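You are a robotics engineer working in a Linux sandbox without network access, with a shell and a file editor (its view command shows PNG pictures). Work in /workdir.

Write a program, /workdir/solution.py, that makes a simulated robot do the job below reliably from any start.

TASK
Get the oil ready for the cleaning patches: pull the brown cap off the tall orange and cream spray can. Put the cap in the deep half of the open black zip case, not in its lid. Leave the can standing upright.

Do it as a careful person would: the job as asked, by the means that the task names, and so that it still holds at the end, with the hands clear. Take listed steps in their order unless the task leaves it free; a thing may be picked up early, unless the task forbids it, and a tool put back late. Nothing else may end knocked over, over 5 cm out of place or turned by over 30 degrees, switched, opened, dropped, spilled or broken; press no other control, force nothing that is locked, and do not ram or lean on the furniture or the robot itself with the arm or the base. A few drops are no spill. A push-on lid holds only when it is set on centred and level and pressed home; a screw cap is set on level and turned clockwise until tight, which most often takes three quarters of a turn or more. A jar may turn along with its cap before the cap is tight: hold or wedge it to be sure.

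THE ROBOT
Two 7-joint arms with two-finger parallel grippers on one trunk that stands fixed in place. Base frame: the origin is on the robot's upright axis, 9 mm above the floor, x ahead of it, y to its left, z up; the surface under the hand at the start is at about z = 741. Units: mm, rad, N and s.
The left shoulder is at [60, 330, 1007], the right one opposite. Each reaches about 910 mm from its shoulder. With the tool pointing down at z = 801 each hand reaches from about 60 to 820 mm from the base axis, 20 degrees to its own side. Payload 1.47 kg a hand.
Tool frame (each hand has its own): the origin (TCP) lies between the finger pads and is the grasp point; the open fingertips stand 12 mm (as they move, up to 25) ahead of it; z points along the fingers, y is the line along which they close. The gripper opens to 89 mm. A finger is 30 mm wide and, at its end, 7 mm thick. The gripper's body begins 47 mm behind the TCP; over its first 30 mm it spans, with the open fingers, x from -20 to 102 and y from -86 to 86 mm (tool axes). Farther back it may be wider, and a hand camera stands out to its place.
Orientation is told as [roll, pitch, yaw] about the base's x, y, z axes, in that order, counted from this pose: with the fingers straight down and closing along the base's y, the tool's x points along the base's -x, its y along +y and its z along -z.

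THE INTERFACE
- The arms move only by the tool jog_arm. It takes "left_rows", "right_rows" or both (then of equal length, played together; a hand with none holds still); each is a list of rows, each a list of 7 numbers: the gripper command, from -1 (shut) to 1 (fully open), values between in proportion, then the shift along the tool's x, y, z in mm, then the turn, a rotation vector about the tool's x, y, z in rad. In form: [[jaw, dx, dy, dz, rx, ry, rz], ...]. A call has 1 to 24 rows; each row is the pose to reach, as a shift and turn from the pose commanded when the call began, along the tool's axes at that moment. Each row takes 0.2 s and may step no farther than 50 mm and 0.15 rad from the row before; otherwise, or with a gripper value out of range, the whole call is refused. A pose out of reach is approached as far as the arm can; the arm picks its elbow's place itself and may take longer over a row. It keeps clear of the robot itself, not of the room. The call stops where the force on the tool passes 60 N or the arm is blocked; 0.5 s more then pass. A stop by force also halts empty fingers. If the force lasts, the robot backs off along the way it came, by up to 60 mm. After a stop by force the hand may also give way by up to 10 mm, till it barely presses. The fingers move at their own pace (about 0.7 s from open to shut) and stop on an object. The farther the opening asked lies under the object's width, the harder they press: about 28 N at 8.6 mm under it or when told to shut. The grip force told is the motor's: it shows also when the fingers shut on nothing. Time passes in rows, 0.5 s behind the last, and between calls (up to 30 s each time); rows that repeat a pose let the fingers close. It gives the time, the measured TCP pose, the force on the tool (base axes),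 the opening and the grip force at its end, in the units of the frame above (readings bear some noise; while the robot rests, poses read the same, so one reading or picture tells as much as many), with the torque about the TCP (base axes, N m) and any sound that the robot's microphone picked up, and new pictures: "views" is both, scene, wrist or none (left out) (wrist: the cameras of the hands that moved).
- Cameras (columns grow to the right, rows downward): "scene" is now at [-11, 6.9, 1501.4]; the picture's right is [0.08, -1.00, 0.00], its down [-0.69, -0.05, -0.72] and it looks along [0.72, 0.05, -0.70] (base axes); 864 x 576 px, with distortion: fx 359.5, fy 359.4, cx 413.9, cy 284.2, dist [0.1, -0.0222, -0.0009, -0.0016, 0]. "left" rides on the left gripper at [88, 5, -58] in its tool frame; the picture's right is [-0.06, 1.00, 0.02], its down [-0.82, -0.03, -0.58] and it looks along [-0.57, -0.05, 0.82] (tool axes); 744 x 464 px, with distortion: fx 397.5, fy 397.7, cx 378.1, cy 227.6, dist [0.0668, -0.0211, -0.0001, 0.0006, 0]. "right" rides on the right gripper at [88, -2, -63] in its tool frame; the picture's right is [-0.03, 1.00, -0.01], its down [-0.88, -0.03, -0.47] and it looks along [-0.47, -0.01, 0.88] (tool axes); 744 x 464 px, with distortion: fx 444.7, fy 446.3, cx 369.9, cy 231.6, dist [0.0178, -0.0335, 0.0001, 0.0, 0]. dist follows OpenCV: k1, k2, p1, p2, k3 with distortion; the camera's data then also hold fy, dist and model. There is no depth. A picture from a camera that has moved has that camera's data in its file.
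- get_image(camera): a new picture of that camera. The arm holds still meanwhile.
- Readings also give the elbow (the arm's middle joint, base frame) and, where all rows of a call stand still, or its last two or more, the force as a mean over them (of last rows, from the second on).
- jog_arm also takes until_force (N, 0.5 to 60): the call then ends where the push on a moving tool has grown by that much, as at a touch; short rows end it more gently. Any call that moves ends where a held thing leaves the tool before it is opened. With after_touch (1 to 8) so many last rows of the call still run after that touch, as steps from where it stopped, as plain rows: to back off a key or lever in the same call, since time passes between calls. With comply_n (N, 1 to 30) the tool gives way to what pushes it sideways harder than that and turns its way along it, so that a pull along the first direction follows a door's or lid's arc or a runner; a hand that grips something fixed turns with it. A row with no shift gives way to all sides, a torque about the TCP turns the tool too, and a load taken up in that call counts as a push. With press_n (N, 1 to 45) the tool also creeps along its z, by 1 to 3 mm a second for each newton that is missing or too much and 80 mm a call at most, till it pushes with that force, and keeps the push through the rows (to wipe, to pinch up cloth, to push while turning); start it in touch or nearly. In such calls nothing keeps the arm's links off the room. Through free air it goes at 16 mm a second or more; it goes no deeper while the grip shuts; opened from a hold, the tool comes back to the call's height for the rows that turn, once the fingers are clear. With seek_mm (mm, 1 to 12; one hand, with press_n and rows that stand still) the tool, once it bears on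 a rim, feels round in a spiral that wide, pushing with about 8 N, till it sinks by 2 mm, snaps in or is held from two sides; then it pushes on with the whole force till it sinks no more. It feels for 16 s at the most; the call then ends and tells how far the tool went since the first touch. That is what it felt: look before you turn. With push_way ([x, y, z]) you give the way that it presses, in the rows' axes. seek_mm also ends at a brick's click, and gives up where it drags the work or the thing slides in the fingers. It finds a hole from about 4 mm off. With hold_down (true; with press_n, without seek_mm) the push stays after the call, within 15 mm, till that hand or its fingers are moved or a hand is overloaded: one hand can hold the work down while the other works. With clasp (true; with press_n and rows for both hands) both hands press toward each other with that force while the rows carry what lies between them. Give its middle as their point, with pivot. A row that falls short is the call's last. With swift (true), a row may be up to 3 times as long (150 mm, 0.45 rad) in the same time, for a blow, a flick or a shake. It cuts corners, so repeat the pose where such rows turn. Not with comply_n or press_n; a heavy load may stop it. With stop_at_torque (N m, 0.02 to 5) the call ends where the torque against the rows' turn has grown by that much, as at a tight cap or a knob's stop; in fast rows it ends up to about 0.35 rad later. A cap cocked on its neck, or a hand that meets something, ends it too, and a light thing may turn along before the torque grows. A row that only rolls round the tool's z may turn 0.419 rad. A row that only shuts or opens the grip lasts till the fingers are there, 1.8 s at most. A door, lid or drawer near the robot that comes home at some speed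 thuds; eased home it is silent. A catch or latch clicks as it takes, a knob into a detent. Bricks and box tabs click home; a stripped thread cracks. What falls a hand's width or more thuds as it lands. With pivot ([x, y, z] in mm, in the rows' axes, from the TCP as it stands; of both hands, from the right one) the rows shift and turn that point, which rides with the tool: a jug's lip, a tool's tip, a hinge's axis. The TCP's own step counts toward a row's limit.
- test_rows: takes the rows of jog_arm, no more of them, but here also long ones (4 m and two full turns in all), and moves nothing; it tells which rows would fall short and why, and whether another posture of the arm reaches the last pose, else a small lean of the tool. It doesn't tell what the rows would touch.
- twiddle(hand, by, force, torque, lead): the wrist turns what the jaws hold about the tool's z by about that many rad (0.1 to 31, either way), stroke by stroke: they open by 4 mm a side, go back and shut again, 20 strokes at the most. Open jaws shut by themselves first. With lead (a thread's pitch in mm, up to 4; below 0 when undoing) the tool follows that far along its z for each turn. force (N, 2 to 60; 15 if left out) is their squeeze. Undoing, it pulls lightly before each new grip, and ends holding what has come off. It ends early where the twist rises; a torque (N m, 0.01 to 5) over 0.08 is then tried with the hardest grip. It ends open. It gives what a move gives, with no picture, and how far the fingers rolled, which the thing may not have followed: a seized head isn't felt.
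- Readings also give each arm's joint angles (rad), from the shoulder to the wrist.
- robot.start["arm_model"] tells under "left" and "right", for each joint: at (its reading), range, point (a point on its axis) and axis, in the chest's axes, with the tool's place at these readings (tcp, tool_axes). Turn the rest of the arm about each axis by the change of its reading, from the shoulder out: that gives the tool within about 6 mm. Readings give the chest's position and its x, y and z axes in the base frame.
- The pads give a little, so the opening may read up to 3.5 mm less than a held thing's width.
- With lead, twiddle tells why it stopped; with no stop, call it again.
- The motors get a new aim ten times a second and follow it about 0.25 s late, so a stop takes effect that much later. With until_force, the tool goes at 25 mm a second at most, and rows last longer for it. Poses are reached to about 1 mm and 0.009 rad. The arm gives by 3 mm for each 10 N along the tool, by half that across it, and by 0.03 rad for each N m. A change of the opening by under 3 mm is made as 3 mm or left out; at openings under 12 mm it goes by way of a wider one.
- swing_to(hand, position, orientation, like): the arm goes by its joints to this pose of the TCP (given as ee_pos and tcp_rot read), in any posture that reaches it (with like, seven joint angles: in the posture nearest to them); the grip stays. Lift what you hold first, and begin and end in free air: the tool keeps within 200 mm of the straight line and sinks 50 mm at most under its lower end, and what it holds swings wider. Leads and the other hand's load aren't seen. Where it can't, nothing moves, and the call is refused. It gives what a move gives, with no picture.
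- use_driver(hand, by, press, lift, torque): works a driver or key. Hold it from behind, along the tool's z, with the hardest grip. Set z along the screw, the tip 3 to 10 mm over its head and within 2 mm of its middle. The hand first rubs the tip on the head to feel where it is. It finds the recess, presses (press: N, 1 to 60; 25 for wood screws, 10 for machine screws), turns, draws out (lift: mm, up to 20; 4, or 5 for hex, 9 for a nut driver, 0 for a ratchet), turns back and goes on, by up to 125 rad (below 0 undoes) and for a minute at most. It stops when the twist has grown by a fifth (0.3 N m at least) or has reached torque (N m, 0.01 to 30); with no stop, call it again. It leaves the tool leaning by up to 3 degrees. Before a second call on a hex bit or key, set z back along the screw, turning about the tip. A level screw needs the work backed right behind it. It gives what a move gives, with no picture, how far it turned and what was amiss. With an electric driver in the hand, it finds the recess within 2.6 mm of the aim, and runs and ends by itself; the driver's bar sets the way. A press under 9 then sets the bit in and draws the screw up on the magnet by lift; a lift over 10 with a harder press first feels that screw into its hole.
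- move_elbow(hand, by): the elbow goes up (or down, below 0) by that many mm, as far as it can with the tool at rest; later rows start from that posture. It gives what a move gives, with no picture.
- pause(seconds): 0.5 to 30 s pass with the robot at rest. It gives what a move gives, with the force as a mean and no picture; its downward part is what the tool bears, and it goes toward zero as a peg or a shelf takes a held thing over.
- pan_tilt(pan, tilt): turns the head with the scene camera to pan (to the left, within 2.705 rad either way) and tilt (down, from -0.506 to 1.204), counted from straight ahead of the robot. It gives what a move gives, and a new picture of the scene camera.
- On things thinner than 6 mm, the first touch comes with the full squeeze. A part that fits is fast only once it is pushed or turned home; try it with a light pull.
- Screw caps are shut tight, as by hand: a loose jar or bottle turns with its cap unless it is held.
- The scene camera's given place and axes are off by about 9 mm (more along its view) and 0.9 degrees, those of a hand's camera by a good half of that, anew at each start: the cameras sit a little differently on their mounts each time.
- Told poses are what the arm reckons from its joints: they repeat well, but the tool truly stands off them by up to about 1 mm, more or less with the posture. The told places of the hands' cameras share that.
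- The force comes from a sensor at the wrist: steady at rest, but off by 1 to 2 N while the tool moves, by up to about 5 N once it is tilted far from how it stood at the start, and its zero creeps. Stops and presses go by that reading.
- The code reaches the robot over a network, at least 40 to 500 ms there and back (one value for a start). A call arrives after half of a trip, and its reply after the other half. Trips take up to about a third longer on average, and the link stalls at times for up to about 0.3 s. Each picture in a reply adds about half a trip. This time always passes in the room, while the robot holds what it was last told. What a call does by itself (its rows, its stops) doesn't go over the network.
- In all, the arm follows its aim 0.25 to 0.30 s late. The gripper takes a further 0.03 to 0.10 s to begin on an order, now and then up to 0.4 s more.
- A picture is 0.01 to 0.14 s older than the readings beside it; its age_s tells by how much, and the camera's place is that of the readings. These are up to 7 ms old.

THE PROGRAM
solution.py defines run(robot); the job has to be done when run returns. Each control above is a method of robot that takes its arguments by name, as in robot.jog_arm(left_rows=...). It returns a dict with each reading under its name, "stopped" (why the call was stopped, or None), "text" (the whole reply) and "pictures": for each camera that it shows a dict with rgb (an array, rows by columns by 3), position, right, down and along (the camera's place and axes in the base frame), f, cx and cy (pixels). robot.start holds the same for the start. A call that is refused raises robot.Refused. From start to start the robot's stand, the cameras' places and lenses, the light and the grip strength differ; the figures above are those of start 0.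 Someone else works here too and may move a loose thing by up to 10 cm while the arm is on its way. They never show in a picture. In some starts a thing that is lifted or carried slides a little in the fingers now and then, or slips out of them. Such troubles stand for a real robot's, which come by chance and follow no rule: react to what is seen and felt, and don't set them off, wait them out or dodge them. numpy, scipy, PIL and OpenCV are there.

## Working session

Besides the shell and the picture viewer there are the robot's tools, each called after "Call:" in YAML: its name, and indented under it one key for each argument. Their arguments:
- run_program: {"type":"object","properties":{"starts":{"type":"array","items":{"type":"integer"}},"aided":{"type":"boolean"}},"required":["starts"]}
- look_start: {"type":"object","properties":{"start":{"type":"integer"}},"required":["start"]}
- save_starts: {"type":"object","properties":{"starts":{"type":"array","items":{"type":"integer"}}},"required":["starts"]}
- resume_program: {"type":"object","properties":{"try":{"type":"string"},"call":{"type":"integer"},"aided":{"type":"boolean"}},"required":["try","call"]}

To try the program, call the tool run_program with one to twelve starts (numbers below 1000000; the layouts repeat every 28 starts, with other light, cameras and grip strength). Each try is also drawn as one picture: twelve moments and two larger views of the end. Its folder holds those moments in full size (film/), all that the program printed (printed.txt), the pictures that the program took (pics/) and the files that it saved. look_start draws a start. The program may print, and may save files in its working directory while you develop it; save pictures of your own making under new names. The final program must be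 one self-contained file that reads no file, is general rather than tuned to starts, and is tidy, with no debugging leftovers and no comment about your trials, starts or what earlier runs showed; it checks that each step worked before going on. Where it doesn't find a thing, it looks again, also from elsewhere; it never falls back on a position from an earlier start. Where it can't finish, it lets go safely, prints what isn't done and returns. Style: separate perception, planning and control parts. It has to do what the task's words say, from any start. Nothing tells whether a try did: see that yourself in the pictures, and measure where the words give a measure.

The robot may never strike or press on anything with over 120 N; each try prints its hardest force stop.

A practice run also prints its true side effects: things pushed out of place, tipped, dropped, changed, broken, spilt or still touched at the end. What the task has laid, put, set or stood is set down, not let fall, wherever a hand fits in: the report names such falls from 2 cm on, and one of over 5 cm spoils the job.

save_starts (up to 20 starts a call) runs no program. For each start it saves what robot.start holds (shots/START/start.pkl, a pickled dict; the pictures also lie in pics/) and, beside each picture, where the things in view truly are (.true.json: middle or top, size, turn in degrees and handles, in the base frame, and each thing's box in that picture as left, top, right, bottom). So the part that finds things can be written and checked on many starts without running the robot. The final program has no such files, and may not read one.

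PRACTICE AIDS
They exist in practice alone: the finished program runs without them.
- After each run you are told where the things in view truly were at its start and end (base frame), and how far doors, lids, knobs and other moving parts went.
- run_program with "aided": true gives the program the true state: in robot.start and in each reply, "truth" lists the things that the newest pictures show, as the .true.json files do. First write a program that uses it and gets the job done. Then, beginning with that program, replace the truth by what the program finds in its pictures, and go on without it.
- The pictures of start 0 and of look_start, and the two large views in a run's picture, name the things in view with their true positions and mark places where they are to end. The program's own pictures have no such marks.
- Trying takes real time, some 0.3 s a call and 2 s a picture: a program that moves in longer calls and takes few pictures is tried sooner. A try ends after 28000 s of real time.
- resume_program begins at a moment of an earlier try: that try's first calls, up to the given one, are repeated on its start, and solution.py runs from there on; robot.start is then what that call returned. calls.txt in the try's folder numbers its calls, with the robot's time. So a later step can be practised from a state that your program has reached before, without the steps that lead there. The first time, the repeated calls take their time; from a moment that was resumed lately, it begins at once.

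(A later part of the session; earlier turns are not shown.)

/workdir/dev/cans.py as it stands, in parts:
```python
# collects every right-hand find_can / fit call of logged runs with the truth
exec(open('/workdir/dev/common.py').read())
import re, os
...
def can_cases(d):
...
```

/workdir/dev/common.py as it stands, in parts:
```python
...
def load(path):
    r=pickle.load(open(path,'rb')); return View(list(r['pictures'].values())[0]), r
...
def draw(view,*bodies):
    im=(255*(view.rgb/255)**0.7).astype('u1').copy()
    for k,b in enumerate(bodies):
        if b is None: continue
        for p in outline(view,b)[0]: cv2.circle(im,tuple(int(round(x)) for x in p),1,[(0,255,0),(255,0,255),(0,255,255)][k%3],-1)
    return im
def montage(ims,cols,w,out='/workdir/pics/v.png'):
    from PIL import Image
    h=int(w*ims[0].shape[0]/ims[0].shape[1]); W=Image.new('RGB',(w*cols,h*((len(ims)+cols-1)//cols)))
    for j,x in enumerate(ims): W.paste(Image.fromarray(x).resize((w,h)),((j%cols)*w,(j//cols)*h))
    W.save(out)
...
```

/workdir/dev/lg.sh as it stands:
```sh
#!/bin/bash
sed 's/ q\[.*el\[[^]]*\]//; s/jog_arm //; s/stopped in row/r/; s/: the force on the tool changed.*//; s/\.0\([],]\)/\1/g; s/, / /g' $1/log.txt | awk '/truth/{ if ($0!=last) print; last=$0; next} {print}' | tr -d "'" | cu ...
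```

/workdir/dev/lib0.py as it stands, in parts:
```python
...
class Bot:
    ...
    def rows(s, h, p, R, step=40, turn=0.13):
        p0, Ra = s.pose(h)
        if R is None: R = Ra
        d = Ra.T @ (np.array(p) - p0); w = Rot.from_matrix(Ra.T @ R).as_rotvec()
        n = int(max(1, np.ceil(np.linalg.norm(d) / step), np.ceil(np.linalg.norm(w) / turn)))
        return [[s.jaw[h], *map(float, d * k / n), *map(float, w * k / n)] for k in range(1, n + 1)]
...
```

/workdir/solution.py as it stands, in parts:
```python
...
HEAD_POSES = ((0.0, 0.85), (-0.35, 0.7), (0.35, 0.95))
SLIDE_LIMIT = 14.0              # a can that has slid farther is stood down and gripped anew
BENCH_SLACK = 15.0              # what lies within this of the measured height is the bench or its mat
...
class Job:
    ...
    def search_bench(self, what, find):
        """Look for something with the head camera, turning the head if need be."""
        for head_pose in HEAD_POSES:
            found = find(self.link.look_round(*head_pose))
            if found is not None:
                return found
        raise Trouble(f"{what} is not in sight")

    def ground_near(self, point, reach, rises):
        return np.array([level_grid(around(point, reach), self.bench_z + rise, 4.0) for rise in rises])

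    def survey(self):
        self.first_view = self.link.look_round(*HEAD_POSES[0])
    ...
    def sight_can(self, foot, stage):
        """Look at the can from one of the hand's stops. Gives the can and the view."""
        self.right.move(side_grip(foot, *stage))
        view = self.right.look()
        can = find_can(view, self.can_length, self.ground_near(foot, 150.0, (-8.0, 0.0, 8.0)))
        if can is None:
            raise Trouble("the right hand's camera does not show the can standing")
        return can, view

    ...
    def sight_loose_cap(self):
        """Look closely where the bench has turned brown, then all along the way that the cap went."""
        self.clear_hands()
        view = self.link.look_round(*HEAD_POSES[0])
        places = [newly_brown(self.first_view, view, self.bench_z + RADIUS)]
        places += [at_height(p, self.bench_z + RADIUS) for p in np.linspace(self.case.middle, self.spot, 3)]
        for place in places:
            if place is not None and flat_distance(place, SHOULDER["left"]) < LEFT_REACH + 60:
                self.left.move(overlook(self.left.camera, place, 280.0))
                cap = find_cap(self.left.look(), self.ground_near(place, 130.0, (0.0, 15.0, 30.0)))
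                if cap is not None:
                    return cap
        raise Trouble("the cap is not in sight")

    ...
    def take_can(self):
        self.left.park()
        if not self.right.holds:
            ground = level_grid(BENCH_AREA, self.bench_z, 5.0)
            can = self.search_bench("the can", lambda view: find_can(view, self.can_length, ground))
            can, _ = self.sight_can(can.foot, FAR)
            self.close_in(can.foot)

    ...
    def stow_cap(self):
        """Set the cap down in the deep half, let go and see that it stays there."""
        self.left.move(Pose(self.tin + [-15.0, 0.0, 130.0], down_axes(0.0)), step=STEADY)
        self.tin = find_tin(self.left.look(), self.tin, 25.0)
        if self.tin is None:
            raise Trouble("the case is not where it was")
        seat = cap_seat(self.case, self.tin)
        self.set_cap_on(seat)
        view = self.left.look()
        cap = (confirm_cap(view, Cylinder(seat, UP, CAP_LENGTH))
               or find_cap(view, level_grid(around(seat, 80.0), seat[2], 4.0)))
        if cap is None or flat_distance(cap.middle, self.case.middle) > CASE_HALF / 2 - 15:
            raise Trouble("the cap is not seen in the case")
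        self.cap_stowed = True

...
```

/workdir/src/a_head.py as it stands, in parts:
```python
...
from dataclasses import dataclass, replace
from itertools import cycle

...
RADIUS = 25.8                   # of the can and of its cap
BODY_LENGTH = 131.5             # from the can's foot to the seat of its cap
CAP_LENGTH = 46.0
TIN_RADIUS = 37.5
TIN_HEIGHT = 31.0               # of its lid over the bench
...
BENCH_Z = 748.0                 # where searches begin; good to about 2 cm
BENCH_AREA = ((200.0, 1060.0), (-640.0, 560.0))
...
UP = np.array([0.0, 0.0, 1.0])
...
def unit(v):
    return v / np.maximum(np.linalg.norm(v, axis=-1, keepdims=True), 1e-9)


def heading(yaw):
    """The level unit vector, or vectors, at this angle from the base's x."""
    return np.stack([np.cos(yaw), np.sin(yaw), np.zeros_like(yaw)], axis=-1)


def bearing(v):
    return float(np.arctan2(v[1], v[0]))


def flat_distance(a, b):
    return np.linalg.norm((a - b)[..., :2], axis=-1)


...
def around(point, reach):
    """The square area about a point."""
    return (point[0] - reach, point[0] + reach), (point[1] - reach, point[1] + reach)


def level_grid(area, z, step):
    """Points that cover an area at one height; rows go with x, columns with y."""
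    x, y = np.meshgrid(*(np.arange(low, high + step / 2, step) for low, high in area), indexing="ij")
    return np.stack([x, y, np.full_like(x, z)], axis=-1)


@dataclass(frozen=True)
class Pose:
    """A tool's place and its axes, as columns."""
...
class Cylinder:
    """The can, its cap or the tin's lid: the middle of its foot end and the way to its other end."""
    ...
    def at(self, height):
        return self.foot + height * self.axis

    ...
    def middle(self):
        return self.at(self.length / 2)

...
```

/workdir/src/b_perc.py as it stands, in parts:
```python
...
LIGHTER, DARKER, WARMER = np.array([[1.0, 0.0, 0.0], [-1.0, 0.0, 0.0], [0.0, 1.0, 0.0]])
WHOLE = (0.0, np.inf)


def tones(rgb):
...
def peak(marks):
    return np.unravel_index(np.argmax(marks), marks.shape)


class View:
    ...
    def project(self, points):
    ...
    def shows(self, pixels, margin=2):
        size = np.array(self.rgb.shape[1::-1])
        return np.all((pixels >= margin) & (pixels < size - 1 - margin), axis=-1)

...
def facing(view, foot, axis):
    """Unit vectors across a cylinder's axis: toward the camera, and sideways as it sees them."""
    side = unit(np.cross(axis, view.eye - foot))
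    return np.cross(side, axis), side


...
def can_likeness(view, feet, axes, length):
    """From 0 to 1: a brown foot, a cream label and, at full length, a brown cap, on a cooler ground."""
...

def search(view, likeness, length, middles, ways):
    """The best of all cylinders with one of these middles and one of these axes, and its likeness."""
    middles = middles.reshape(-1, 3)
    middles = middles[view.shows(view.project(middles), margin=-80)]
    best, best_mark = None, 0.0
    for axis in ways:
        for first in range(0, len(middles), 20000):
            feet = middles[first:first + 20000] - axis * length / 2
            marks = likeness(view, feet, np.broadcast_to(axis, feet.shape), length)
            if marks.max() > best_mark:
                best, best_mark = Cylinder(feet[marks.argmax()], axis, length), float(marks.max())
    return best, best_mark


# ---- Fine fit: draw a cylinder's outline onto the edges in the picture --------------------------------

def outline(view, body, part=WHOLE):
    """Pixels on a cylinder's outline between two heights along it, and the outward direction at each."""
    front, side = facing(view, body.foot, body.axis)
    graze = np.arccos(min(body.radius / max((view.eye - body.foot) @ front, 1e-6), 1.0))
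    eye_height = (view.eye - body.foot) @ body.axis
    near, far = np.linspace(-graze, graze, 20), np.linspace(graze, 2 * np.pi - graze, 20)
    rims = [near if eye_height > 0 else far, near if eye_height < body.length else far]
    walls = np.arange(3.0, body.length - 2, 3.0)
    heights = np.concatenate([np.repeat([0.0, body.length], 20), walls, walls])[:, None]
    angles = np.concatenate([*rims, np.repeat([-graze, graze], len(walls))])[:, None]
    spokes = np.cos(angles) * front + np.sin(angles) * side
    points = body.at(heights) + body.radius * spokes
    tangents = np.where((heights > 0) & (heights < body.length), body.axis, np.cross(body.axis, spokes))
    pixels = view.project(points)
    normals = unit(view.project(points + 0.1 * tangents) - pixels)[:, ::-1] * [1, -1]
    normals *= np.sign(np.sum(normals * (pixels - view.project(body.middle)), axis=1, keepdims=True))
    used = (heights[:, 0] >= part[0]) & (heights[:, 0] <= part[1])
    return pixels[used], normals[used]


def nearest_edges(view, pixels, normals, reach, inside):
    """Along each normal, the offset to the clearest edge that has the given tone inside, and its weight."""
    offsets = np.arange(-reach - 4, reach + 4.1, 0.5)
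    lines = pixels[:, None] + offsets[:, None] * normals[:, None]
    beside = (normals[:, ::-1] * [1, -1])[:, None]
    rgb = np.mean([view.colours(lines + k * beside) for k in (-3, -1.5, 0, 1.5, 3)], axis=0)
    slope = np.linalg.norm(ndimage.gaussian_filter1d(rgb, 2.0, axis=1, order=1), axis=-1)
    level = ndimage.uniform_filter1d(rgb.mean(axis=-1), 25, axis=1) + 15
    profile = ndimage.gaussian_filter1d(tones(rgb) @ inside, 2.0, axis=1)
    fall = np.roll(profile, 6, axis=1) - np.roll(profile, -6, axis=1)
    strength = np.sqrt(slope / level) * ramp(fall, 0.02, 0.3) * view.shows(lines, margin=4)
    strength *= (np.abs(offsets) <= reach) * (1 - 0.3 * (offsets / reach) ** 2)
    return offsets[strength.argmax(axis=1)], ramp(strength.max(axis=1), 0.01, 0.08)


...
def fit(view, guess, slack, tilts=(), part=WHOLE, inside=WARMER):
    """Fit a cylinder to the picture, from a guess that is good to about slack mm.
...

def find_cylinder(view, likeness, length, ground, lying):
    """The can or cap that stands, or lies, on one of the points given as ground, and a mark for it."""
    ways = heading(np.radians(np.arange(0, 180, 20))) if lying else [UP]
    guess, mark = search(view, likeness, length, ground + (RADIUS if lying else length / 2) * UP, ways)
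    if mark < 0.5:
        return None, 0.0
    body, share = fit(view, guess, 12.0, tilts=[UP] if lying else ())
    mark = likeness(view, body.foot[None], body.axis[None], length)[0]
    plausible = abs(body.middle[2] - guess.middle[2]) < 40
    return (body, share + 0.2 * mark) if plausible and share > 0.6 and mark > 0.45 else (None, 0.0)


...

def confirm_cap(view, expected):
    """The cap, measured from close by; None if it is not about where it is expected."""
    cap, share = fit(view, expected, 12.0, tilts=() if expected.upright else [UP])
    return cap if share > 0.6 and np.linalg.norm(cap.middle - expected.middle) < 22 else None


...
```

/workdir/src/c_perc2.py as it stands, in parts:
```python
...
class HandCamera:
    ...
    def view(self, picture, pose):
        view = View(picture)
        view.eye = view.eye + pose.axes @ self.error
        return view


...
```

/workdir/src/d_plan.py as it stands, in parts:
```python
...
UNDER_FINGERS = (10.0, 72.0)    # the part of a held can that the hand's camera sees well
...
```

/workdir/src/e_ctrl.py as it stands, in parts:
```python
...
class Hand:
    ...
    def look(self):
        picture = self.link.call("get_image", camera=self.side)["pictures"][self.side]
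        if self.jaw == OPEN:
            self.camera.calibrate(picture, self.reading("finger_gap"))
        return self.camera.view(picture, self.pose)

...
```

View /workdir/pics/v.png

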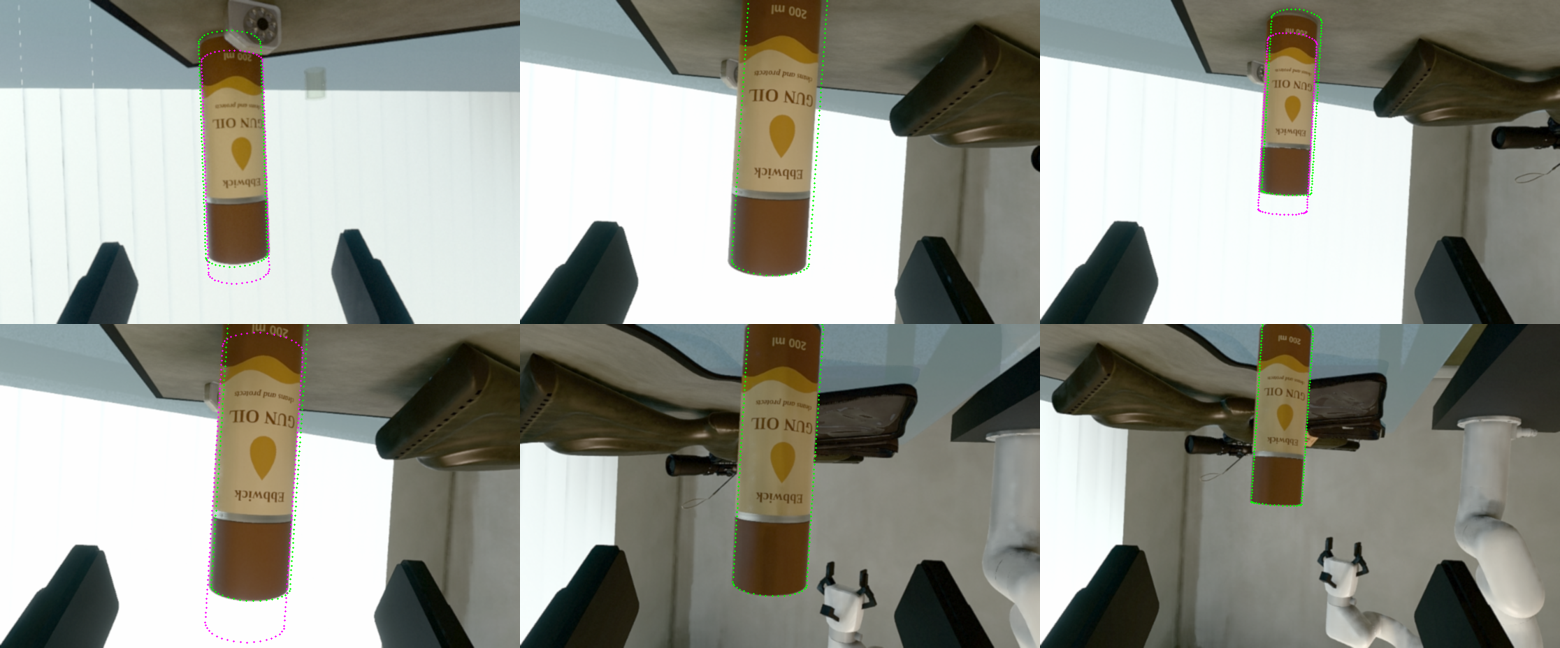

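```bash
cd /workdir && python - <<'EOF'
def sub(f,a,b):
    s=open(f).read(); assert s.count(a)==1,(f,a,s.count(a)); open(f,'w').write(s.replace(a,b))
B,F='src/b_perc.py','src/f_job.py'
s=open(B).read(); i=s.index('def find_cylinder'); j=s.index('def confirm_cap')
open(B,'w').write(s[:i]+'''def find_cylinder(view, likeness, length, grounds, postures):
    """The can or cap on one of some level grids of points, in one of some postures; None if not seen."""
    best, best_mark = None, 0.0
    for ground, ways in product(grounds, postures):
        rise, tilts = (length / 2, ()) if ways is STANDING else (RADIUS, [UP])
        guess, mark = search(view, likeness, length, ground + rise * UP, ways)
        if mark > 0.45:
            body, share = fit(view, guess, 12.0, tilts)
            mark = likeness(view, body.foot[None], body.axis[None], length)[0]
            plausible = share > 0.6 and mark > 0.4 and abs(body.middle[2] - guess.middle[2]) < 40
            if plausible and share + 0.2 * mark > best_mark:
                best, best_mark = body, share + 0.2 * mark
    return best


def find_can(view, length, grounds):
    """The standing can, with or without its cap as the length says."""
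    return find_cylinder(view, can_likeness, length, grounds, [STANDING])


def find_cap(view, grounds):
    return find_cylinder(view, cap_likeness, CAP_LENGTH, grounds, [STANDING, LYING])


'''+s[j:])
sub(B,'WHOLE = (0.0, np.inf)\n','WHOLE = (0.0, np.inf)\nSTANDING, LYING = [UP], heading(np.radians(np.arange(0, 180, 20)))      # ways that an axis may point\n')
sub('src/a_head.py','from itertools import cycle','from itertools import cycle, product')
sub('src/a_head.py','''@dataclass(frozen=True)
class Pose:''','''def level_grids(area, z, rises):
    """Grids over one area at several heights above z."""
    return [level_grid(area, z + rise, 4.0) for rise in rises]


@dataclass(frozen=True)
class Pose:''')
sub(F,'''    def ground_near(self, point, reach, rises):
        return np.array([level_grid(around(point, reach), self.bench_z + rise, 4.0) for rise in rises])

''','')
sub(F,'self.ground_near(foot, 150.0, (-8.0, 0.0, 8.0)))','level_grids(around(foot, 150.0), self.bench_z, RISES))')
sub(F,'''                cap = find_cap(self.left.look(), self.ground_near(place, 130.0, (0.0, 15.0, 30.0)))''','''                cap = find_cap(self.left.look(), level_grids(around(place, 130.0), self.bench_z, (0, 15, 30)))''')
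sub(F,'''            ground = level_grid(BENCH_AREA, self.bench_z, 5.0)
            can = self.search_bench("the can", lambda view: find_can(view, self.can_length, ground))''','''            grounds = level_grids(BENCH_AREA, self.bench_z, RISES[1::2])
            can = self.search_bench("the can", lambda view: find_can(view, self.can_length, grounds))''')
sub(F,'find_cap(view, level_grid(around(seat, 80.0), seat[2], 4.0)))','find_cap(view, level_grids(around(seat, 80.0), seat[2], (-20, -10, 0))))')
sub(F,'SLIDE_LIMIT =','RISES = (-20, -10, 0, 10, 20)   # heights about the bench\'s last known one at which the can is sought\nSLIDE_LIMIT =')
EOF
cat > dev/t17.py <<'EOF'
exec(open('/workdir/dev/cans.py').read())
from multiprocessing import Pool
def one(d):
    rng=np.random.default_rng(1); out=[]
    for c in can_cases(d):
        if c['kind']!='find_can': continue
        for dz in (-18,0,18) if c['cam']=='right' else (-12,12):
            t=time.process_time(); z=c['true'][2]+dz+rng.uniform(-5,5)
            g=level_grids(around(c['true']+rng.uniform(-20,20,3),150.),z,RISES) if c['cam']=='right' else level_grids(BENCH_AREA,z,RISES[1::2])
            can=find_can(c['view'],c['length'],g)
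            stage='scene' if c['cam']=='scene' else 'far' if flat_distance(c['pose'].place,c['true'])>180 else 'near'
            out.append((stage,c['length'],c['d'],c['n'],dz,None if can is None else can.foot-c['true'],time.process_time()-t))
    return out
if __name__=='__main__':
    R=sum(Pool(8).map(one,sorted(glob.glob('/workdir/runs/00[789]_*')+glob.glob('/workdir/runs/01[02-9]_*'))),[])
    for stage in ('scene','far','near'):
        for L in (177.5,131.5):
            r=[x for x in R if x[:2]==(stage,L)]; E=np.array([x[5] for x in r if x[5] is not None])
            if len(E): print(stage,L,len(r),'none',len(r)-len(E),'mean',E.mean(0),'max',np.abs(E).max(0),f'{np.mean([x[6] for x in r]):.1f}s')
            for x in r:
                if x[5] is None or np.abs(x[5]).max()>{'scene':60,'far':20,'near':12}[stage] or stage!='scene' and abs(x[5][2])>7: print('   ',*x[2:6])
EOF
nproc; time OMP_NUM_THREADS=1 python dev/t17.py
```

```text
2
scene 177.5 94 none 0 mean [ 14.5  -3.3 -12.9] max [88.4 42.5 31.5] 0.9s
    008_start38 7 -12 [ 70.9   0.3 -13.4]
    010_start62 9 -12 [ 88.4 -23.7 -25.1]
    010_start62 10 -12 [ 87.1 -29.2 -30.2]
    010_start62 11 -12 [ 82.5 -16.3 -20.3]
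    012_start87 9 -12 [ 67.4  11.1 -21.7]
scene 131.5 2 none 0 mean [  5.6  -7.7 -10.2] max [ 9.6 10.  16.8] 0.9s
far 177.5 123 none 0 mean [4.9 0.2 0.4] max [13.2  7.3  3.2] 0.6s
far 131.5 3 none 0 mean [ 5.5  5.4 -2.2] max [5.7 5.7 2.3] 0.7s
near 177.5 165 none 0 mean [ 1.8 -0.2  0.8] max [13.4  6.3 14.1] 0.7s
    008_start28 11 -18 [-0.5 -0.1 -7.6]
    008_start31 11 0 [11.9  2.  11. ]
    008_start31 11 18 [11.9  2.  11. ]
    008_start36 11 -18 [ 0.3  2.  13.8]
    008_start36 11 0 [-0.1  2.  14.1]
    008_start36 11 18 [-0.1  2.  14.1]
    009_start31 12 -18 [12.2  2.  -1. ]
    009_start31 12 0 [13.3  2.2 11.7]
    009_start31 12 18 [13.4  2.2 12.1]
near 131.5 102 none 0 mean [ 0.7  0.5 -3.2] max [13.7  7.9  5.6] 0.7s
    009_start31 104 -18 [13.7  2.7 -1.9]
    009_start31 104 0 [13.6  2.7 -1.9]
    009_start31 104 18 [13.6  2.7 -1.9]
real	3m15.460s
user	5m34.932s
sys	0m10.671s
```

```bash
cd /workdir; cat > dev/t18.py <<'EOF'
exec(open('/workdir/dev/cans.py').read())
ims=[]
for d,n in (('008_start36',11),('009_start31',12),('009_start31',104),('008_start28',11)):
    c=[c for c in can_cases('/workdir/runs/'+d) if c['n']==n][0]; v=c['view']; bodies=[]
    for g in level_grids(around(c['true'],100.),c['true'][2],RISES):
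        guess,mk=search(v,can_likeness,c['length'],g+c['length']/2*UP,STANDING)
        b,sh=fit(v,guess,12.); m2=can_likeness(v,b.foot[None],b.axis[None],c['length'])[0]
        print(d,n,guess.foot-c['true'],f'{mk:.2f}',b.foot-c['true'],f'{sh:.2f} {m2:.2f}'); bodies.append((sh+.2*m2,b))
    ims.append(draw(v,Cylinder(c['true'],UP,c['length']),max(bodies,key=lambda x:x[0])[1])[:,200:540])
montage(ims,4,380)
EOF
python dev/t18.py
```

```text
008_start36 11 [ 24.   4. -20.] 0.72 [-0.6  2.  -6.9] 0.82 0.89
008_start36 11 [ 16.   0. -10.] 0.93 [ 0.5  2.  -1.8] 0.82 0.89
008_start36 11 [4. 4. 0.] 1.00 [0.3 2.  2.7] 0.83 1.00
008_start36 11 [16.  8. 10.] 0.98 [ 0.3  2.  13.8] 0.87 0.89
008_start36 11 [-16.   0.  20.] 0.83 [-0.   2.  14.1] 0.88 0.90
009_start31 12 [ 68.   8. -20.] 0.67 [12.5  2.  -1.1] 0.74 0.98
009_start31 12 [ 36.   4. -10.] 0.88 [12.4  2.  -1. ] 0.74 0.97
009_start31 12 [44.  4.  0.] 1.00 [12.4  2.  -1. ] 0.74 0.97
009_start31 12 [36.  4. 10.] 1.00 [12.3  2.  -1. ] 0.74 0.97
009_start31 12 [-4.  0. 20.] 0.82 [11.9  1.9 -0.8] 0.73 0.96
009_start31 104 [ 64.   8. -20.] 0.92 [ 60.5  -0.1 -23. ] 0.45 0.67
009_start31 104 [ 40.   4. -10.] 1.00 [13.7  2.7 -1.9] 0.68 0.99
009_start31 104 [20.  0.  0.] 1.00 [13.5  2.7 -1.9] 0.67 0.99
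009_start31 104 [ 8.  0. 10.] 1.00 [13.4  2.6 -1.9] 0.67 0.98
009_start31 104 [ 4.  0. 20.] 0.88 [ 2.3 -0.1 16.8] 0.60 0.87
008_start28 11 [ 52.   4. -20.] 0.69 [-0.3 -0.  14.1] 0.75 0.82
008_start28 11 [ 36.   4. -10.] 0.88 [-0.5 -0.1 -7.5] 0.89 0.77
008_start28 11 [36.  4.  0.] 1.00 [-0.4 -0.1  0. ] 0.98 0.90
008_start28 11 [16.  0. 10.] 0.98 [-0.5 -0.1 -0. ] 0.98 0.90
008_start28 11 [40.  4. 20.] 0.77 [-0.4 -0.   0.1] 0.98 0.90
```

View /workdir/pics/v.png

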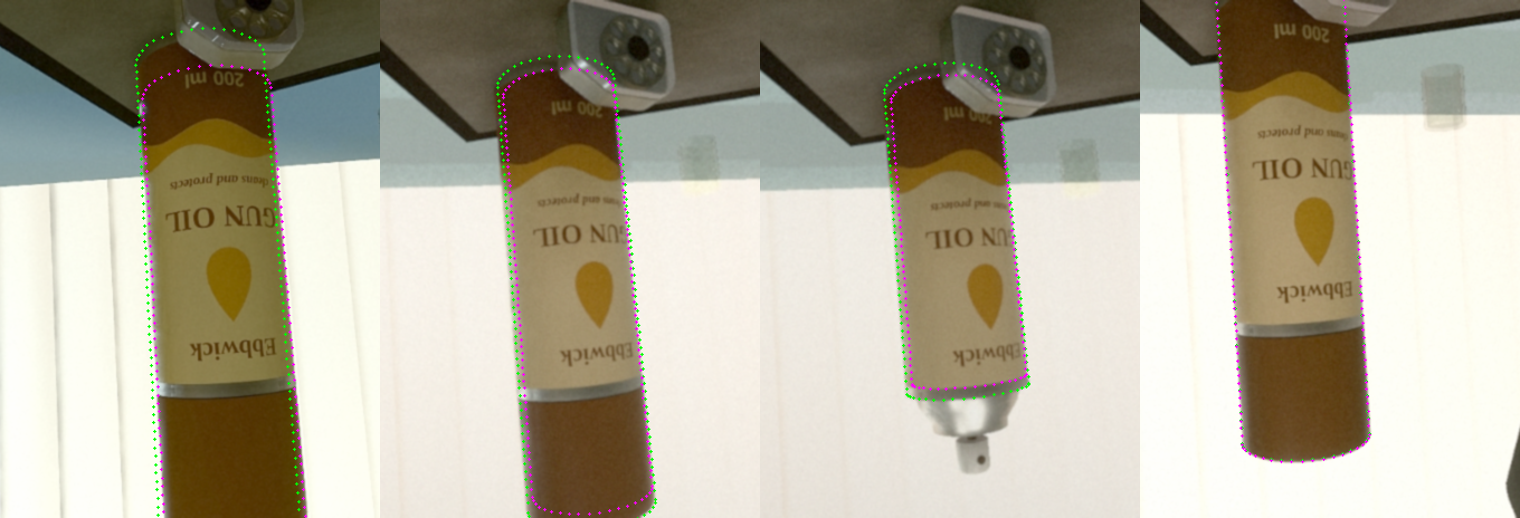

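```bash
cd /workdir && python - <<'EOF'
def sub(f,a,b):
    s=open(f).read(); assert s.count(a)==1,(f,a,s.count(a)); open(f,'w').write(s.replace(a,b))
B,F='src/b_perc.py','src/f_job.py'
s=open(B).read(); i=s.index('def outline('); j=s.index('def nearest_edges')
open(B,'w').write(s[:i]+'''def band_outline(view, body, low, high):
    """Pixels on the outline of a band round a cylinder, and the outward direction and height at each."""
    front, side = facing(view, body.foot, body.axis)
    graze = np.arccos(min(body.radius / max((view.eye - body.foot) @ front, 1e-6), 1.0))
    eye_height = (view.eye - body.foot) @ body.axis
    near, far = np.linspace(-graze, graze, 20), np.linspace(graze, 2 * np.pi - graze, 20)
    rims = [near if eye_height > low else far, near if eye_height < high else far]
    walls = np.arange(low + 3, high - 2, 3.0)
    heights = np.concatenate([np.repeat([low, high], 20), walls, walls])[:, None]
    angles = np.concatenate([*rims, np.repeat([-graze, graze], len(walls))])[:, None]
    spokes = np.cos(angles) * front + np.sin(angles) * side
    points = body.at(heights) + body.radius * spokes
    tangents = np.where((heights > low) & (heights < high), body.axis, np.cross(body.axis, spokes))
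    pixels, middle = view.project(points), view.project(body.at((low + high) / 2))
    normals = unit(view.project(points + 0.1 * tangents) - pixels)[:, ::-1] * [1, -1]
    normals *= np.sign(np.sum(normals * (pixels - middle), axis=1, keepdims=True))
    return pixels, normals, heights[:, 0]


def outline(view, body, part):
    """A cylinder's outline between two heights. On the can, a bare rim parts the label from the cap."""
    bands = [(0.0, min(body.length, LABEL_LENGTH))]
    if body.length > BODY_LENGTH:
        bands.append((BODY_LENGTH, body.length))
    pixels, normals, heights = map(np.concatenate, zip(*(band_outline(view, body, *band) for band in bands)))
    used = (heights >= part[0]) & (heights <= part[1])
    return pixels[used], normals[used]


'''+s[j:])
sub('src/a_head.py','CAP_LENGTH = 46.0\n','LABEL_LENGTH = 127.5            # from its foot to the bare rim under that seat\nCAP_LENGTH = 46.0\n')
sub(F,'level_grids(BENCH_AREA, self.bench_z, RISES[1::2])','[level_grid(BENCH_AREA, self.bench_z, 5.0)]')
sub('dev/common.py','outline(view,b)[0]','outline(view,b,WHOLE)[0]')
sub('dev/t17.py','level_grids(BENCH_AREA,z,RISES[1::2])','[level_grid(BENCH_AREA,z,5.)]')
EOF
time OMP_NUM_THREADS=1 python dev/t17.py
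```

```text
scene 177.5 94 none 2 mean [ 5.6 -0.8 -6.3] max [74.9 40.1 23.5] 0.4s
    008_start38 7 -12 [60.5  2.2 -6.9]
    010_start62 9 -12 [ 74.6 -20.  -16. ]
    010_start62 9 12 None
    010_start62 10 -12 [ 74.9 -26.2 -20.6]
    010_start62 10 12 None
    010_start62 11 -12 [ 73.5 -13.8 -15. ]
scene 131.5 2 none 0 mean [ 0.1 -4.7 -1.4] max [4.5 7.1 8.8] 0.3s
far 177.5 123 none 0 mean [4.2 0.1 0.2] max [12.9  6.   2.9] 0.9s
far 131.5 3 none 0 mean [ 6.9  7.  -3.1] max [7.1 7.3 3.2] 0.7s
near 177.5 165 none 0 mean [ 1.3 -0.1  0.7] max [13.6  4.5 54.3] 1.0s
    008_start31 11 18 [11.4  2.  53.7]
    008_start36 11 18 [ 0.1  2.1 54.3]
    009_start31 12 -18 [12.8  2.   2.1]
    009_start31 12 0 [13.6  2.2 10.8]
    009_start31 12 18 [13.5  2.2 10.9]
near 131.5 102 none 1 mean [0.5 0.2 0.8] max [5.9 2.7 5.8] 0.7s
    009_start29 93 18 None
real	3m43.346s
user	6m22.092s
sys	0m4.237s
```

```bash
cd /workdir && cat > dev/t19.py <<'EOF'
exec(open('/workdir/dev/cans.py').read())
ims=[]; rows=[]
for d in sorted(glob.glob('/workdir/runs/00[789]_*')+glob.glob('/workdir/runs/01[02-9]_*')):
    for c in can_cases(d):
        if c['cam']!='scene': continue
        v=c['view']; L=c['length']; g=level_grid(BENCH_AREA,BENCH_Z,5.)
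        guess,mk=search(v,can_likeness,L,g+L/2*UP,STANDING)
        g2=g[flat_distance(g,guess.foot)>150]; _,mk2=search(v,can_likeness,L,g2+L/2*UP,STANDING)
        b,sh=fit(v,guess,12.); m2=can_likeness(v,b.foot[None],b.axis[None],L)[0]
        rows.append((mk,mk2,sh,m2,*(guess.foot-c['true'])[:2],*(b.foot-c['true'])[:2]))
        if sh<.72 or m2<.55 or mk<.65 or mk2>.5 or flat_distance(b.foot,c['true'])>45:
            print(c['d'],c['n'],L,guess.foot-c['true'],f'{mk:.2f} second {mk2:.2f}',b.foot-c['true'],f'{sh:.2f} {m2:.2f}')
            x,y=v.project(c['true']+88*UP).astype(int); ims.append(np.pad(draw(v),((60,60),(60,60),(0,0)))[y:y+120,x:x+120])
r=np.array(rows); np.set_printoptions(precision=2); print(len(r),'\nmin',r.min(0),'\nmed',np.median(r,0),'\nmax',r.max(0),'\nstd',r.std(0))
montage(ims[:8],4,300)
EOF
python dev/t19.py
```

```text
007_start13 7 177.5 [25.   7.  -4.5] 0.59 second 0.29 [ 35.7   6.  -11.3] 0.97 0.62
007_start15 7 177.5 [14.   7.  -0.5] 0.60 second 0.29 [23.7  4.4 -6.4] 0.94 0.61
008_start34 7 177.5 [ 9.  29.   1.5] 0.64 second 0.32 [ 19.6  28.9 -13.3] 0.91 0.65
008_start35 7 177.5 [ 29.  -18.   -1.5] 0.59 second 0.33 [ 33.6 -19.9  -8.5] 0.94 0.60
008_start38 7 177.5 [64.   0.  -8.5] 1.00 second 0.34 [56.7  3.  -4.4] 0.94 0.99
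010_start57 92 131.5 [-4.  -3.   7.5] 0.75 second 0.68 [-4.4 -2.2  6. ] 0.75 0.73
010_start58 9 177.5 [ 60.  -27.  -10.5] 1.00 second 0.24 [ 54.5 -27.9 -12.6] 0.96 1.00
010_start62 9 177.5 [ 44.  -11.    1.5] 0.49 second 0.33 [ 59.4 -16.1  -6.3] 0.97 0.49
010_start62 10 177.5 [ 39.  -11.    1.5] 0.45 second 0.39 [ 49.7 -19.6  -1.5] 0.95 0.46
010_start62 11 177.5 [49.  -6.   1.5] 0.59 second 0.56 [ 62.2 -10.6  -8.3] 0.96 0.62
012_start58 9 177.5 [ 60.  -27.  -10.5] 1.00 second 0.25 [ 54.3 -27.6 -12.5] 0.96 0.99
48 
min [  0.45   0.22   0.75   0.46 -40.   -36.   -29.97 -36.07] 
med [ 0.98  0.29  0.94  0.95 -5.5  -2.    3.26 -1.66] 
max [ 1.    0.68  0.97  1.   64.   29.   62.23 28.86] 
std [ 0.16  0.08  0.03  0.15 25.45 15.38 23.78 15.43]
```

View /workdir/pics/v.png

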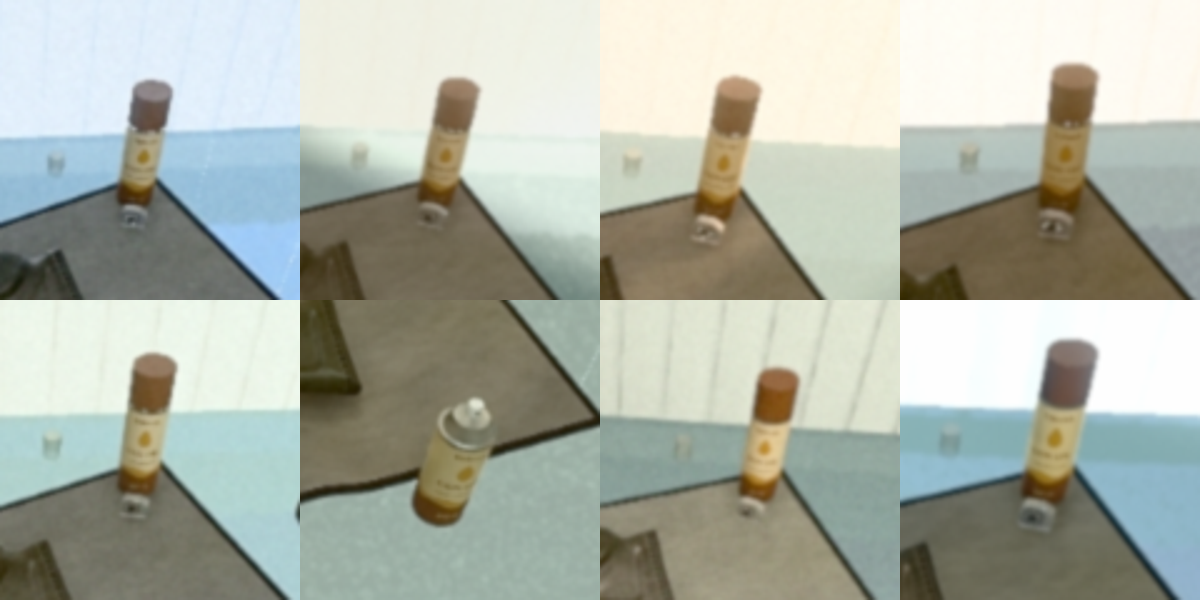

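```bash
cd /workdir && python - <<'EOF'
B='src/b_perc.py'
s=open(B).read(); i=s.index('def search('); j=s.index('# ---- Fine fit')
s=s[:i]+'''def search(view, likeness, length, middles, ways):
    """Of all cylinders with one of these middles and one of these axes, the likeliest few that lie apart."""
    middles = middles.reshape(-1, 3)
    middles = middles[view.shows(view.project(middles), margin=-80)]
    if len(middles) == 0:
        return []
    marks = np.zeros((len(ways), len(middles)))
    for (row, axis), first in product(enumerate(ways), range(0, len(middles), 20000)):
        feet = middles[first:first + 20000] - axis * length / 2
        marks[row, first:first + 20000] = likeness(view, feet, np.broadcast_to(axis, feet.shape), length)
    guesses, least = [], max(0.3, 0.6 * marks.max())
    while marks.max() > least and len(guesses) < 3:
        row, column = peak(marks)
        guesses.append(Cylinder(middles[column] - ways[row] * length / 2, ways[row], length))
        marks[:, flat_distance(middles, middles[column]) < 100] = 0.0
    return guesses


'''+s[j:]
i=s.index('        guess, mark = search('); j=s.index('    return best\n',i)
s=s[:i]+'''        for guess in search(view, likeness, length, ground + rise * UP, ways):
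            body, share = fit(view, guess, 12.0, tilts)
            mark = likeness(view, body.foot[None], body.axis[None], length)[0]
            plausible = share > 0.6 and mark > 0.3 and abs(body.middle[2] - guess.middle[2]) < 40
            if plausible and share + mark / 2 > best_score:
                best, best_score = body, share + mark / 2
'''+s[j:]
s=s.replace('''None if not seen."""
    best, best_mark = None, 0.0''','''None if not seen."""
    best, best_score = None, 1.0''')
open(B,'w').write(s)
EOF
cat > dev/t20.py <<'EOF'
exec(open('/workdir/dev/cans.py').read())
from multiprocessing import Pool
def one(d):
    rng=np.random.default_rng(2); out=[]
    for c in can_cases(d):
        if c['kind']!='find_can': continue
        v=c['view']; stage='scene' if c['cam']=='scene' else 'far' if flat_distance(c['pose'].place,c['true'])>180 else 'near'
        for L in {c['length'],131.5} if stage=='scene' else [c['length']]:
            if stage=='scene': g=level_grid(BENCH_AREA,BENCH_Z,5.); G=[g,g[flat_distance(g,c['true'])>200]]
            else: G=level_grids(around(c['true']+rng.uniform(-20,20,3),150.),c['true'][2]+rng.uniform(-5,5),range(-40,41,10))
            cands=[]
            for k,g in enumerate(G):
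                for guess in search(v,can_likeness,L,g+L/2*UP,STANDING):
                    b,sh=fit(v,guess,12.); cands.append((k,sh,can_likeness(v,b.foot[None],b.axis[None],L)[0],b.foot[2]-guess.foot[2],*(b.foot-c['true'])))
            out.append((stage,L,L==c['length'],c['d'],c['n'],np.array(cands).reshape(-1,7)))
    return out
if __name__=='__main__':
    R=sum(Pool(2).map(one,sorted(glob.glob('/workdir/runs/00[789]_*')+glob.glob('/workdir/runs/01[02-9]_*')),1),[])
    pickle.dump(R,open('/workdir/dev/cands.pkl','wb'))
EOF
cat > dev/t21.py <<'EOF'
import pickle,numpy as np
np.set_printoptions(precision=2,suppress=True,linewidth=200)
R=pickle.load(open('/workdir/dev/cands.pkl','rb'))
for w in (0.5,1.0):
  print('weight',w)
  for stage in ('scene','far','near'):
    for L in (177.5,131.5):
        rows=[]
        for st,l,real,d,n,C in R:
            if (st,l)!=(stage,L): continue
            C=C[(C[:,1]>.6)&(C[:,2]>.3)&(abs(C[:,3])<40)]; s=C[:,1]+w*C[:,2]
            good=np.hypot(C[:,4],C[:,5])<100 if st=='scene' else (np.hypot(C[:,4],C[:,5])<20)&(abs(C[:,6])<7)
            g,b=s[good].max(initial=0),s[~good].max(initial=0); rows.append((g,b,g-b))
            if g<=b: print('    ',d,n,real,C[good][s[good].argmax()] if g else None,C[s.argmax()] if b else None)
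        r=np.array(rows); print(' ',stage,L,len(r),'good min',np.sort(r[:,0])[:3],'bad max',np.sort(r[:,1])[-3:],'margin',np.sort(r[:,2])[:3])
EOF
time OMP_NUM_THREADS=1 python dev/t20.py && python dev/t21.py
```

```text
weight 0.5
  scene 177.5 47 good min [1.18 1.21 1.23] bad max [0. 0. 0.] margin [1.18 1.21 1.23]
  scene 131.5 48 good min [1.11 1.33 1.38] bad max [0.93 0.96 0.98] margin [0.2  0.4  0.48]
  far 177.5 41 good min [1.17 1.17 1.18] bad max [1.05 1.06 1.06] margin [0.33 0.34 0.34]
  far 131.5 1 good min [0.93] bad max [0.] margin [0.93]
     009_start31 12 True [ 2.    0.69  0.98 26.49 12.82  2.04  2.04] [ 6.    0.74  0.99 -4.76 13.49  2.19 10.79]
  near 177.5 55 good min [1.15 1.16 1.18] bad max [1.17 1.24 1.29] margin [-0.05  0.03  0.09]
  near 131.5 34 good min [0.93 1.1  1.15] bad max [1.18 1.2  1.21] margin [0.09 0.1  0.12]
weight 1.0
  scene 177.5 47 good min [1.41 1.45 1.54] bad max [0. 0. 0.] margin [1.41 1.45 1.54]
  scene 131.5 48 good min [1.48 1.79 1.82] bad max [1.26 1.28 1.3 ] margin [0.31 0.49 0.62]
  far 177.5 41 good min [1.54 1.55 1.55] bad max [1.42 1.46 1.47] margin [0.41 0.43 0.43]
  far 131.5 1 good min [1.2] bad max [0.] margin [1.2]
     009_start31 12 True [ 2.    0.69  0.98 26.49 12.82  2.04  2.04] [ 6.    0.74  0.99 -4.76 13.49  2.19 10.79]
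  near 177.5 55 good min [1.56 1.58 1.59] bad max [1.56 1.73 1.79] margin [-0.06  0.03  0.17]
  near 131.5 34 good min [1.16 1.44 1.47] bad max [1.63 1.63 1.69] margin [0.08 0.09 0.1 ]
real	3m40.099s
user	6m2.292s
sys	0m6.154s
```

```bash
cd /workdir && sed -i 's/best, best_score = None, 1.0/best, best_score = None, 0.9/' src/b_perc.py && cat > dev/t22.py <<'EOF'
exec(open('/workdir/dev/cans.py').read())
from collections import Counter
print(Counter(str([t['size'] for t in pickle.load(open(d+'/p000.pkl','rb'))['truth'] if t['name'] in('gun oil can','patch tin lid')]) for d in glob.glob('/workdir/runs/00[789]_*')+glob.glob('/workdir/runs/01[02-9]_*')))
S={'close':[],'hand':[]}
for d in sorted(glob.glob('/workdir/runs/009_*')+glob.glob('/workdir/runs/01[02-9]_*')):
    for c in can_cases(d):
        if c['kind']=='fit' and c['cam']=='right':
            k='close' if flat_distance(c['pose'].place,c['true'])>38 else 'hand'
            b,sh=fit(c['view'],Cylinder(c['got'],UP,c['length']),8.,part=UNDER_FINGERS)
            f=heading(bearing(c['pose'].axes[:,2])); e=c['got']-c['true']
            S[k].append((sh,e@f,e@np.cross(UP,f)))
            if sh<.62: print(c['d'],c['n'],k,S[k][-1])
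np.set_printoptions(precision=2)
for k,r in S.items(): r=np.array(r); print(k,len(r),r.min(0),np.median(r,0),r.max(0))
EOF
python dev/t22.py
```

```text
Counter({'[[53.0, 53.0, 148.0], [75.0, 75.0, 9.0]]': 34})
close 30 [ 0.69 -1.49 -3.  ] [ 0.96 -0.06 -0.02] [1.   7.81 2.04]
hand 30 [ 0.76 -1.26 -2.62] [0.92 0.76 0.24] [1.   5.46 1.99]
```

```bash
cd /workdir; for s in 84 85 89; do dev/lg.sh runs/012_start$s | grep -m1 -B2 -A9 "== move_can" | sed 's/(tin lid[^)]*)//; s/(can cap[^)]*)//'| cut -c1-120; echo; done; grep -c move_elbow runs/012_*/log.txt; grep -B3 -A1 move_elbow runs/012_start87/log.txt | grep -v "truth\|slide\|get_image" | sed 's/F\[.*q\[/q[/' | head -12 | cut -c1-150
```

```text
18 R t34.1 [891.7 -243.5 839.7] [0 -1 0.1] F[-0.4 0 0.4] gap 88.8 0.1 
19 R t35.6 [891.6 -243.4 839.7] [0 -1 0.1] F[-0.2 -0.1 0.4] gap 52.8 20.2 
== move_can
20 R t37.1 [892 -242.7 887] [0 -1 0.1] F[-0.2 -0.2 -1.6] gap 52.8 19.1 
        truth [(oil can [902 -243 822] 1) ]
21 get_image  right
        truth [(oil can [902 -243 822] 1) ]
     > slide 44.00 0.0s
== stand_can
22 R t39.0 [892.5 -242.7 883.6] [0 -1 0.1] F[-0.2 -0.4 0.5] gap 52.8 19.7 STOP r 5 (right hand)
        truth [(oil can [902 -243 819] 1) ]
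23 R t40.3 [892.4 -242.8 883.6] [0 -1 0.1] F[-0.3 -0.5 1.3] gap 52.8 19.6 STOP r 3 (right hand)

19 R t35.4 [907.2 -330.2 839.7] [0 -0.99 -0] F[-0.3 0.2 -0.4] gap 52.7 22.9 
        truth [(oil can [911 -330 819] 1) ]
== move_can
20 R t36.9 [906.3 -330.4 886.4] [0.01 -1 -0.02] F[-0.3 0.2 -2.4] gap 52.4 22.5 
        truth [(oil can [912 -330 838] 0) ]
21 get_image  right
        truth [(oil can [912 -330 839] 0) ]
     > slide 27.00 0.0s
== stand_can
22 R t39.9 [906.7 -330.2 867] [0.01 -1 -0.01] F[-0.7 0.3 -0.6] gap 52.4 22.6 STOP r 10 (right hand)
        truth [(oil can [912 -330 819] 0) ]
23 R t41.3 [906.8 -330.1 867] [0.01 -1 -0.01] F[-0.1 0.2 0.4] gap 52.4 22.6 STOP r 4 (right hand)

19 R t34.9 [885.5 -284.8 847.1] [-0 -1 0.06] F[-0.5 -1 0.1] gap 52.4 26.7 
        truth [(oil can [889 -283 825] 0) ]
== move_can
20 R t37.1 [885.9 -284.5 894.4] [0.01 -0.99 0.05] F[-0.4 -0.9 -2.1] gap 52.4 26.4 
        truth [(oil can [888 -282 842] 2) ]
21 get_image  right
        truth [(oil can [888 -282 842] 2) ]
     > slide 31.00 0.0s
== stand_can
22 R t40.0 [886.3 -284.3 878.5] [0.01 -0.99 0.05] F[-0.5 -0.5 -0.1] gap 52.4 27.0 STOP r 9 (right hand)
        truth [(oil can [888 -282 826] 2) ]
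23 R t41.4 [886.4 -284.3 878.5] [0.01 -0.99 0.05] F[-0.2 -0.7 0.6] gap 52.4 26.5 STOP r 3 (right hand)

runs/012_start58/log.txt:6
runs/012_start84/log.txt:2
runs/012_start85/log.txt:1
runs/012_start87/log.txt:7
runs/012_start89/log.txt:4
runs/012_start90/log.txt:0
== move_can
20 jog_arm R t41.9 [929.5, -218.0, 888.0] [-0.01, -0.99, 0.14] q[ 2.9 -1.4 -2.1  0.7 -1.7  0.4 -2.5] el[ 356 -360 1018] 
21 move_elbow R t43.3 [929.5, -217.7, 888.8] [-0.01, -0.99, 0.14] q[ 3.  -1.3 -2.4  0.7 -1.3  0.3 -2.5] el[ 356 -349 1033] 
22 move_elbow R t44.8 [929.3, -217.8, 888.4] [-0.0, -1.0, 0.13] q[ 2.9 -1.4 -2.1  0.7 -1.7  0.4 -2.5] el[ 356 -361 1019] 
23 move_elbow R t46.2 [929.4, -218.1, 888.5] [0.0, -1.0, 0.13] q[ 2.8 -1.5 -1.8  0.8 -1.9  0.5 -2.5] el[ 355 -369 1003] 
--
101 jog_arm R t155.9 [929.5, -219.5, 888.1] [0.01, -0.99, 0.12] q[ 2.8 -1.5 -1.8  0.8 -1.9  0.5 -2.5] el[ 355 -369 1004] 
102 move_elbow R t157.3 [929.9, -219.4, 888.6] [0.01, -0.99, 0.12] q[ 2.9 -1.4 -2.1  0.7 -1.6  0.4 -2.5] el[ 356 -361 1019] 
103 move_elbow R t158.8 [929.8, -219.2, 888.6] [0.01, -0.99, 0.12] q[ 3.  -1.3 -2.4  0.7 -1.3  0.3 -2.5] el[ 356 -349 1034] 
104 move_elbow R t160.2 [929.8, -219.4, 888.4] [0.01, -0.99, 0.12] q[ 2.9 -1.4 -2.1  0.7 -1.6  0.4 -2.5] el[ 356 -360 1020] 
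105 move_elbow R t161.6 [929.9, -219.7, 888.2] [0.01, -0.99, 0.12] q[ 2.8 -1.5 -1.8  0.7 -1.9  0.5 -2.5] el[ 355 -368 1005] 
```

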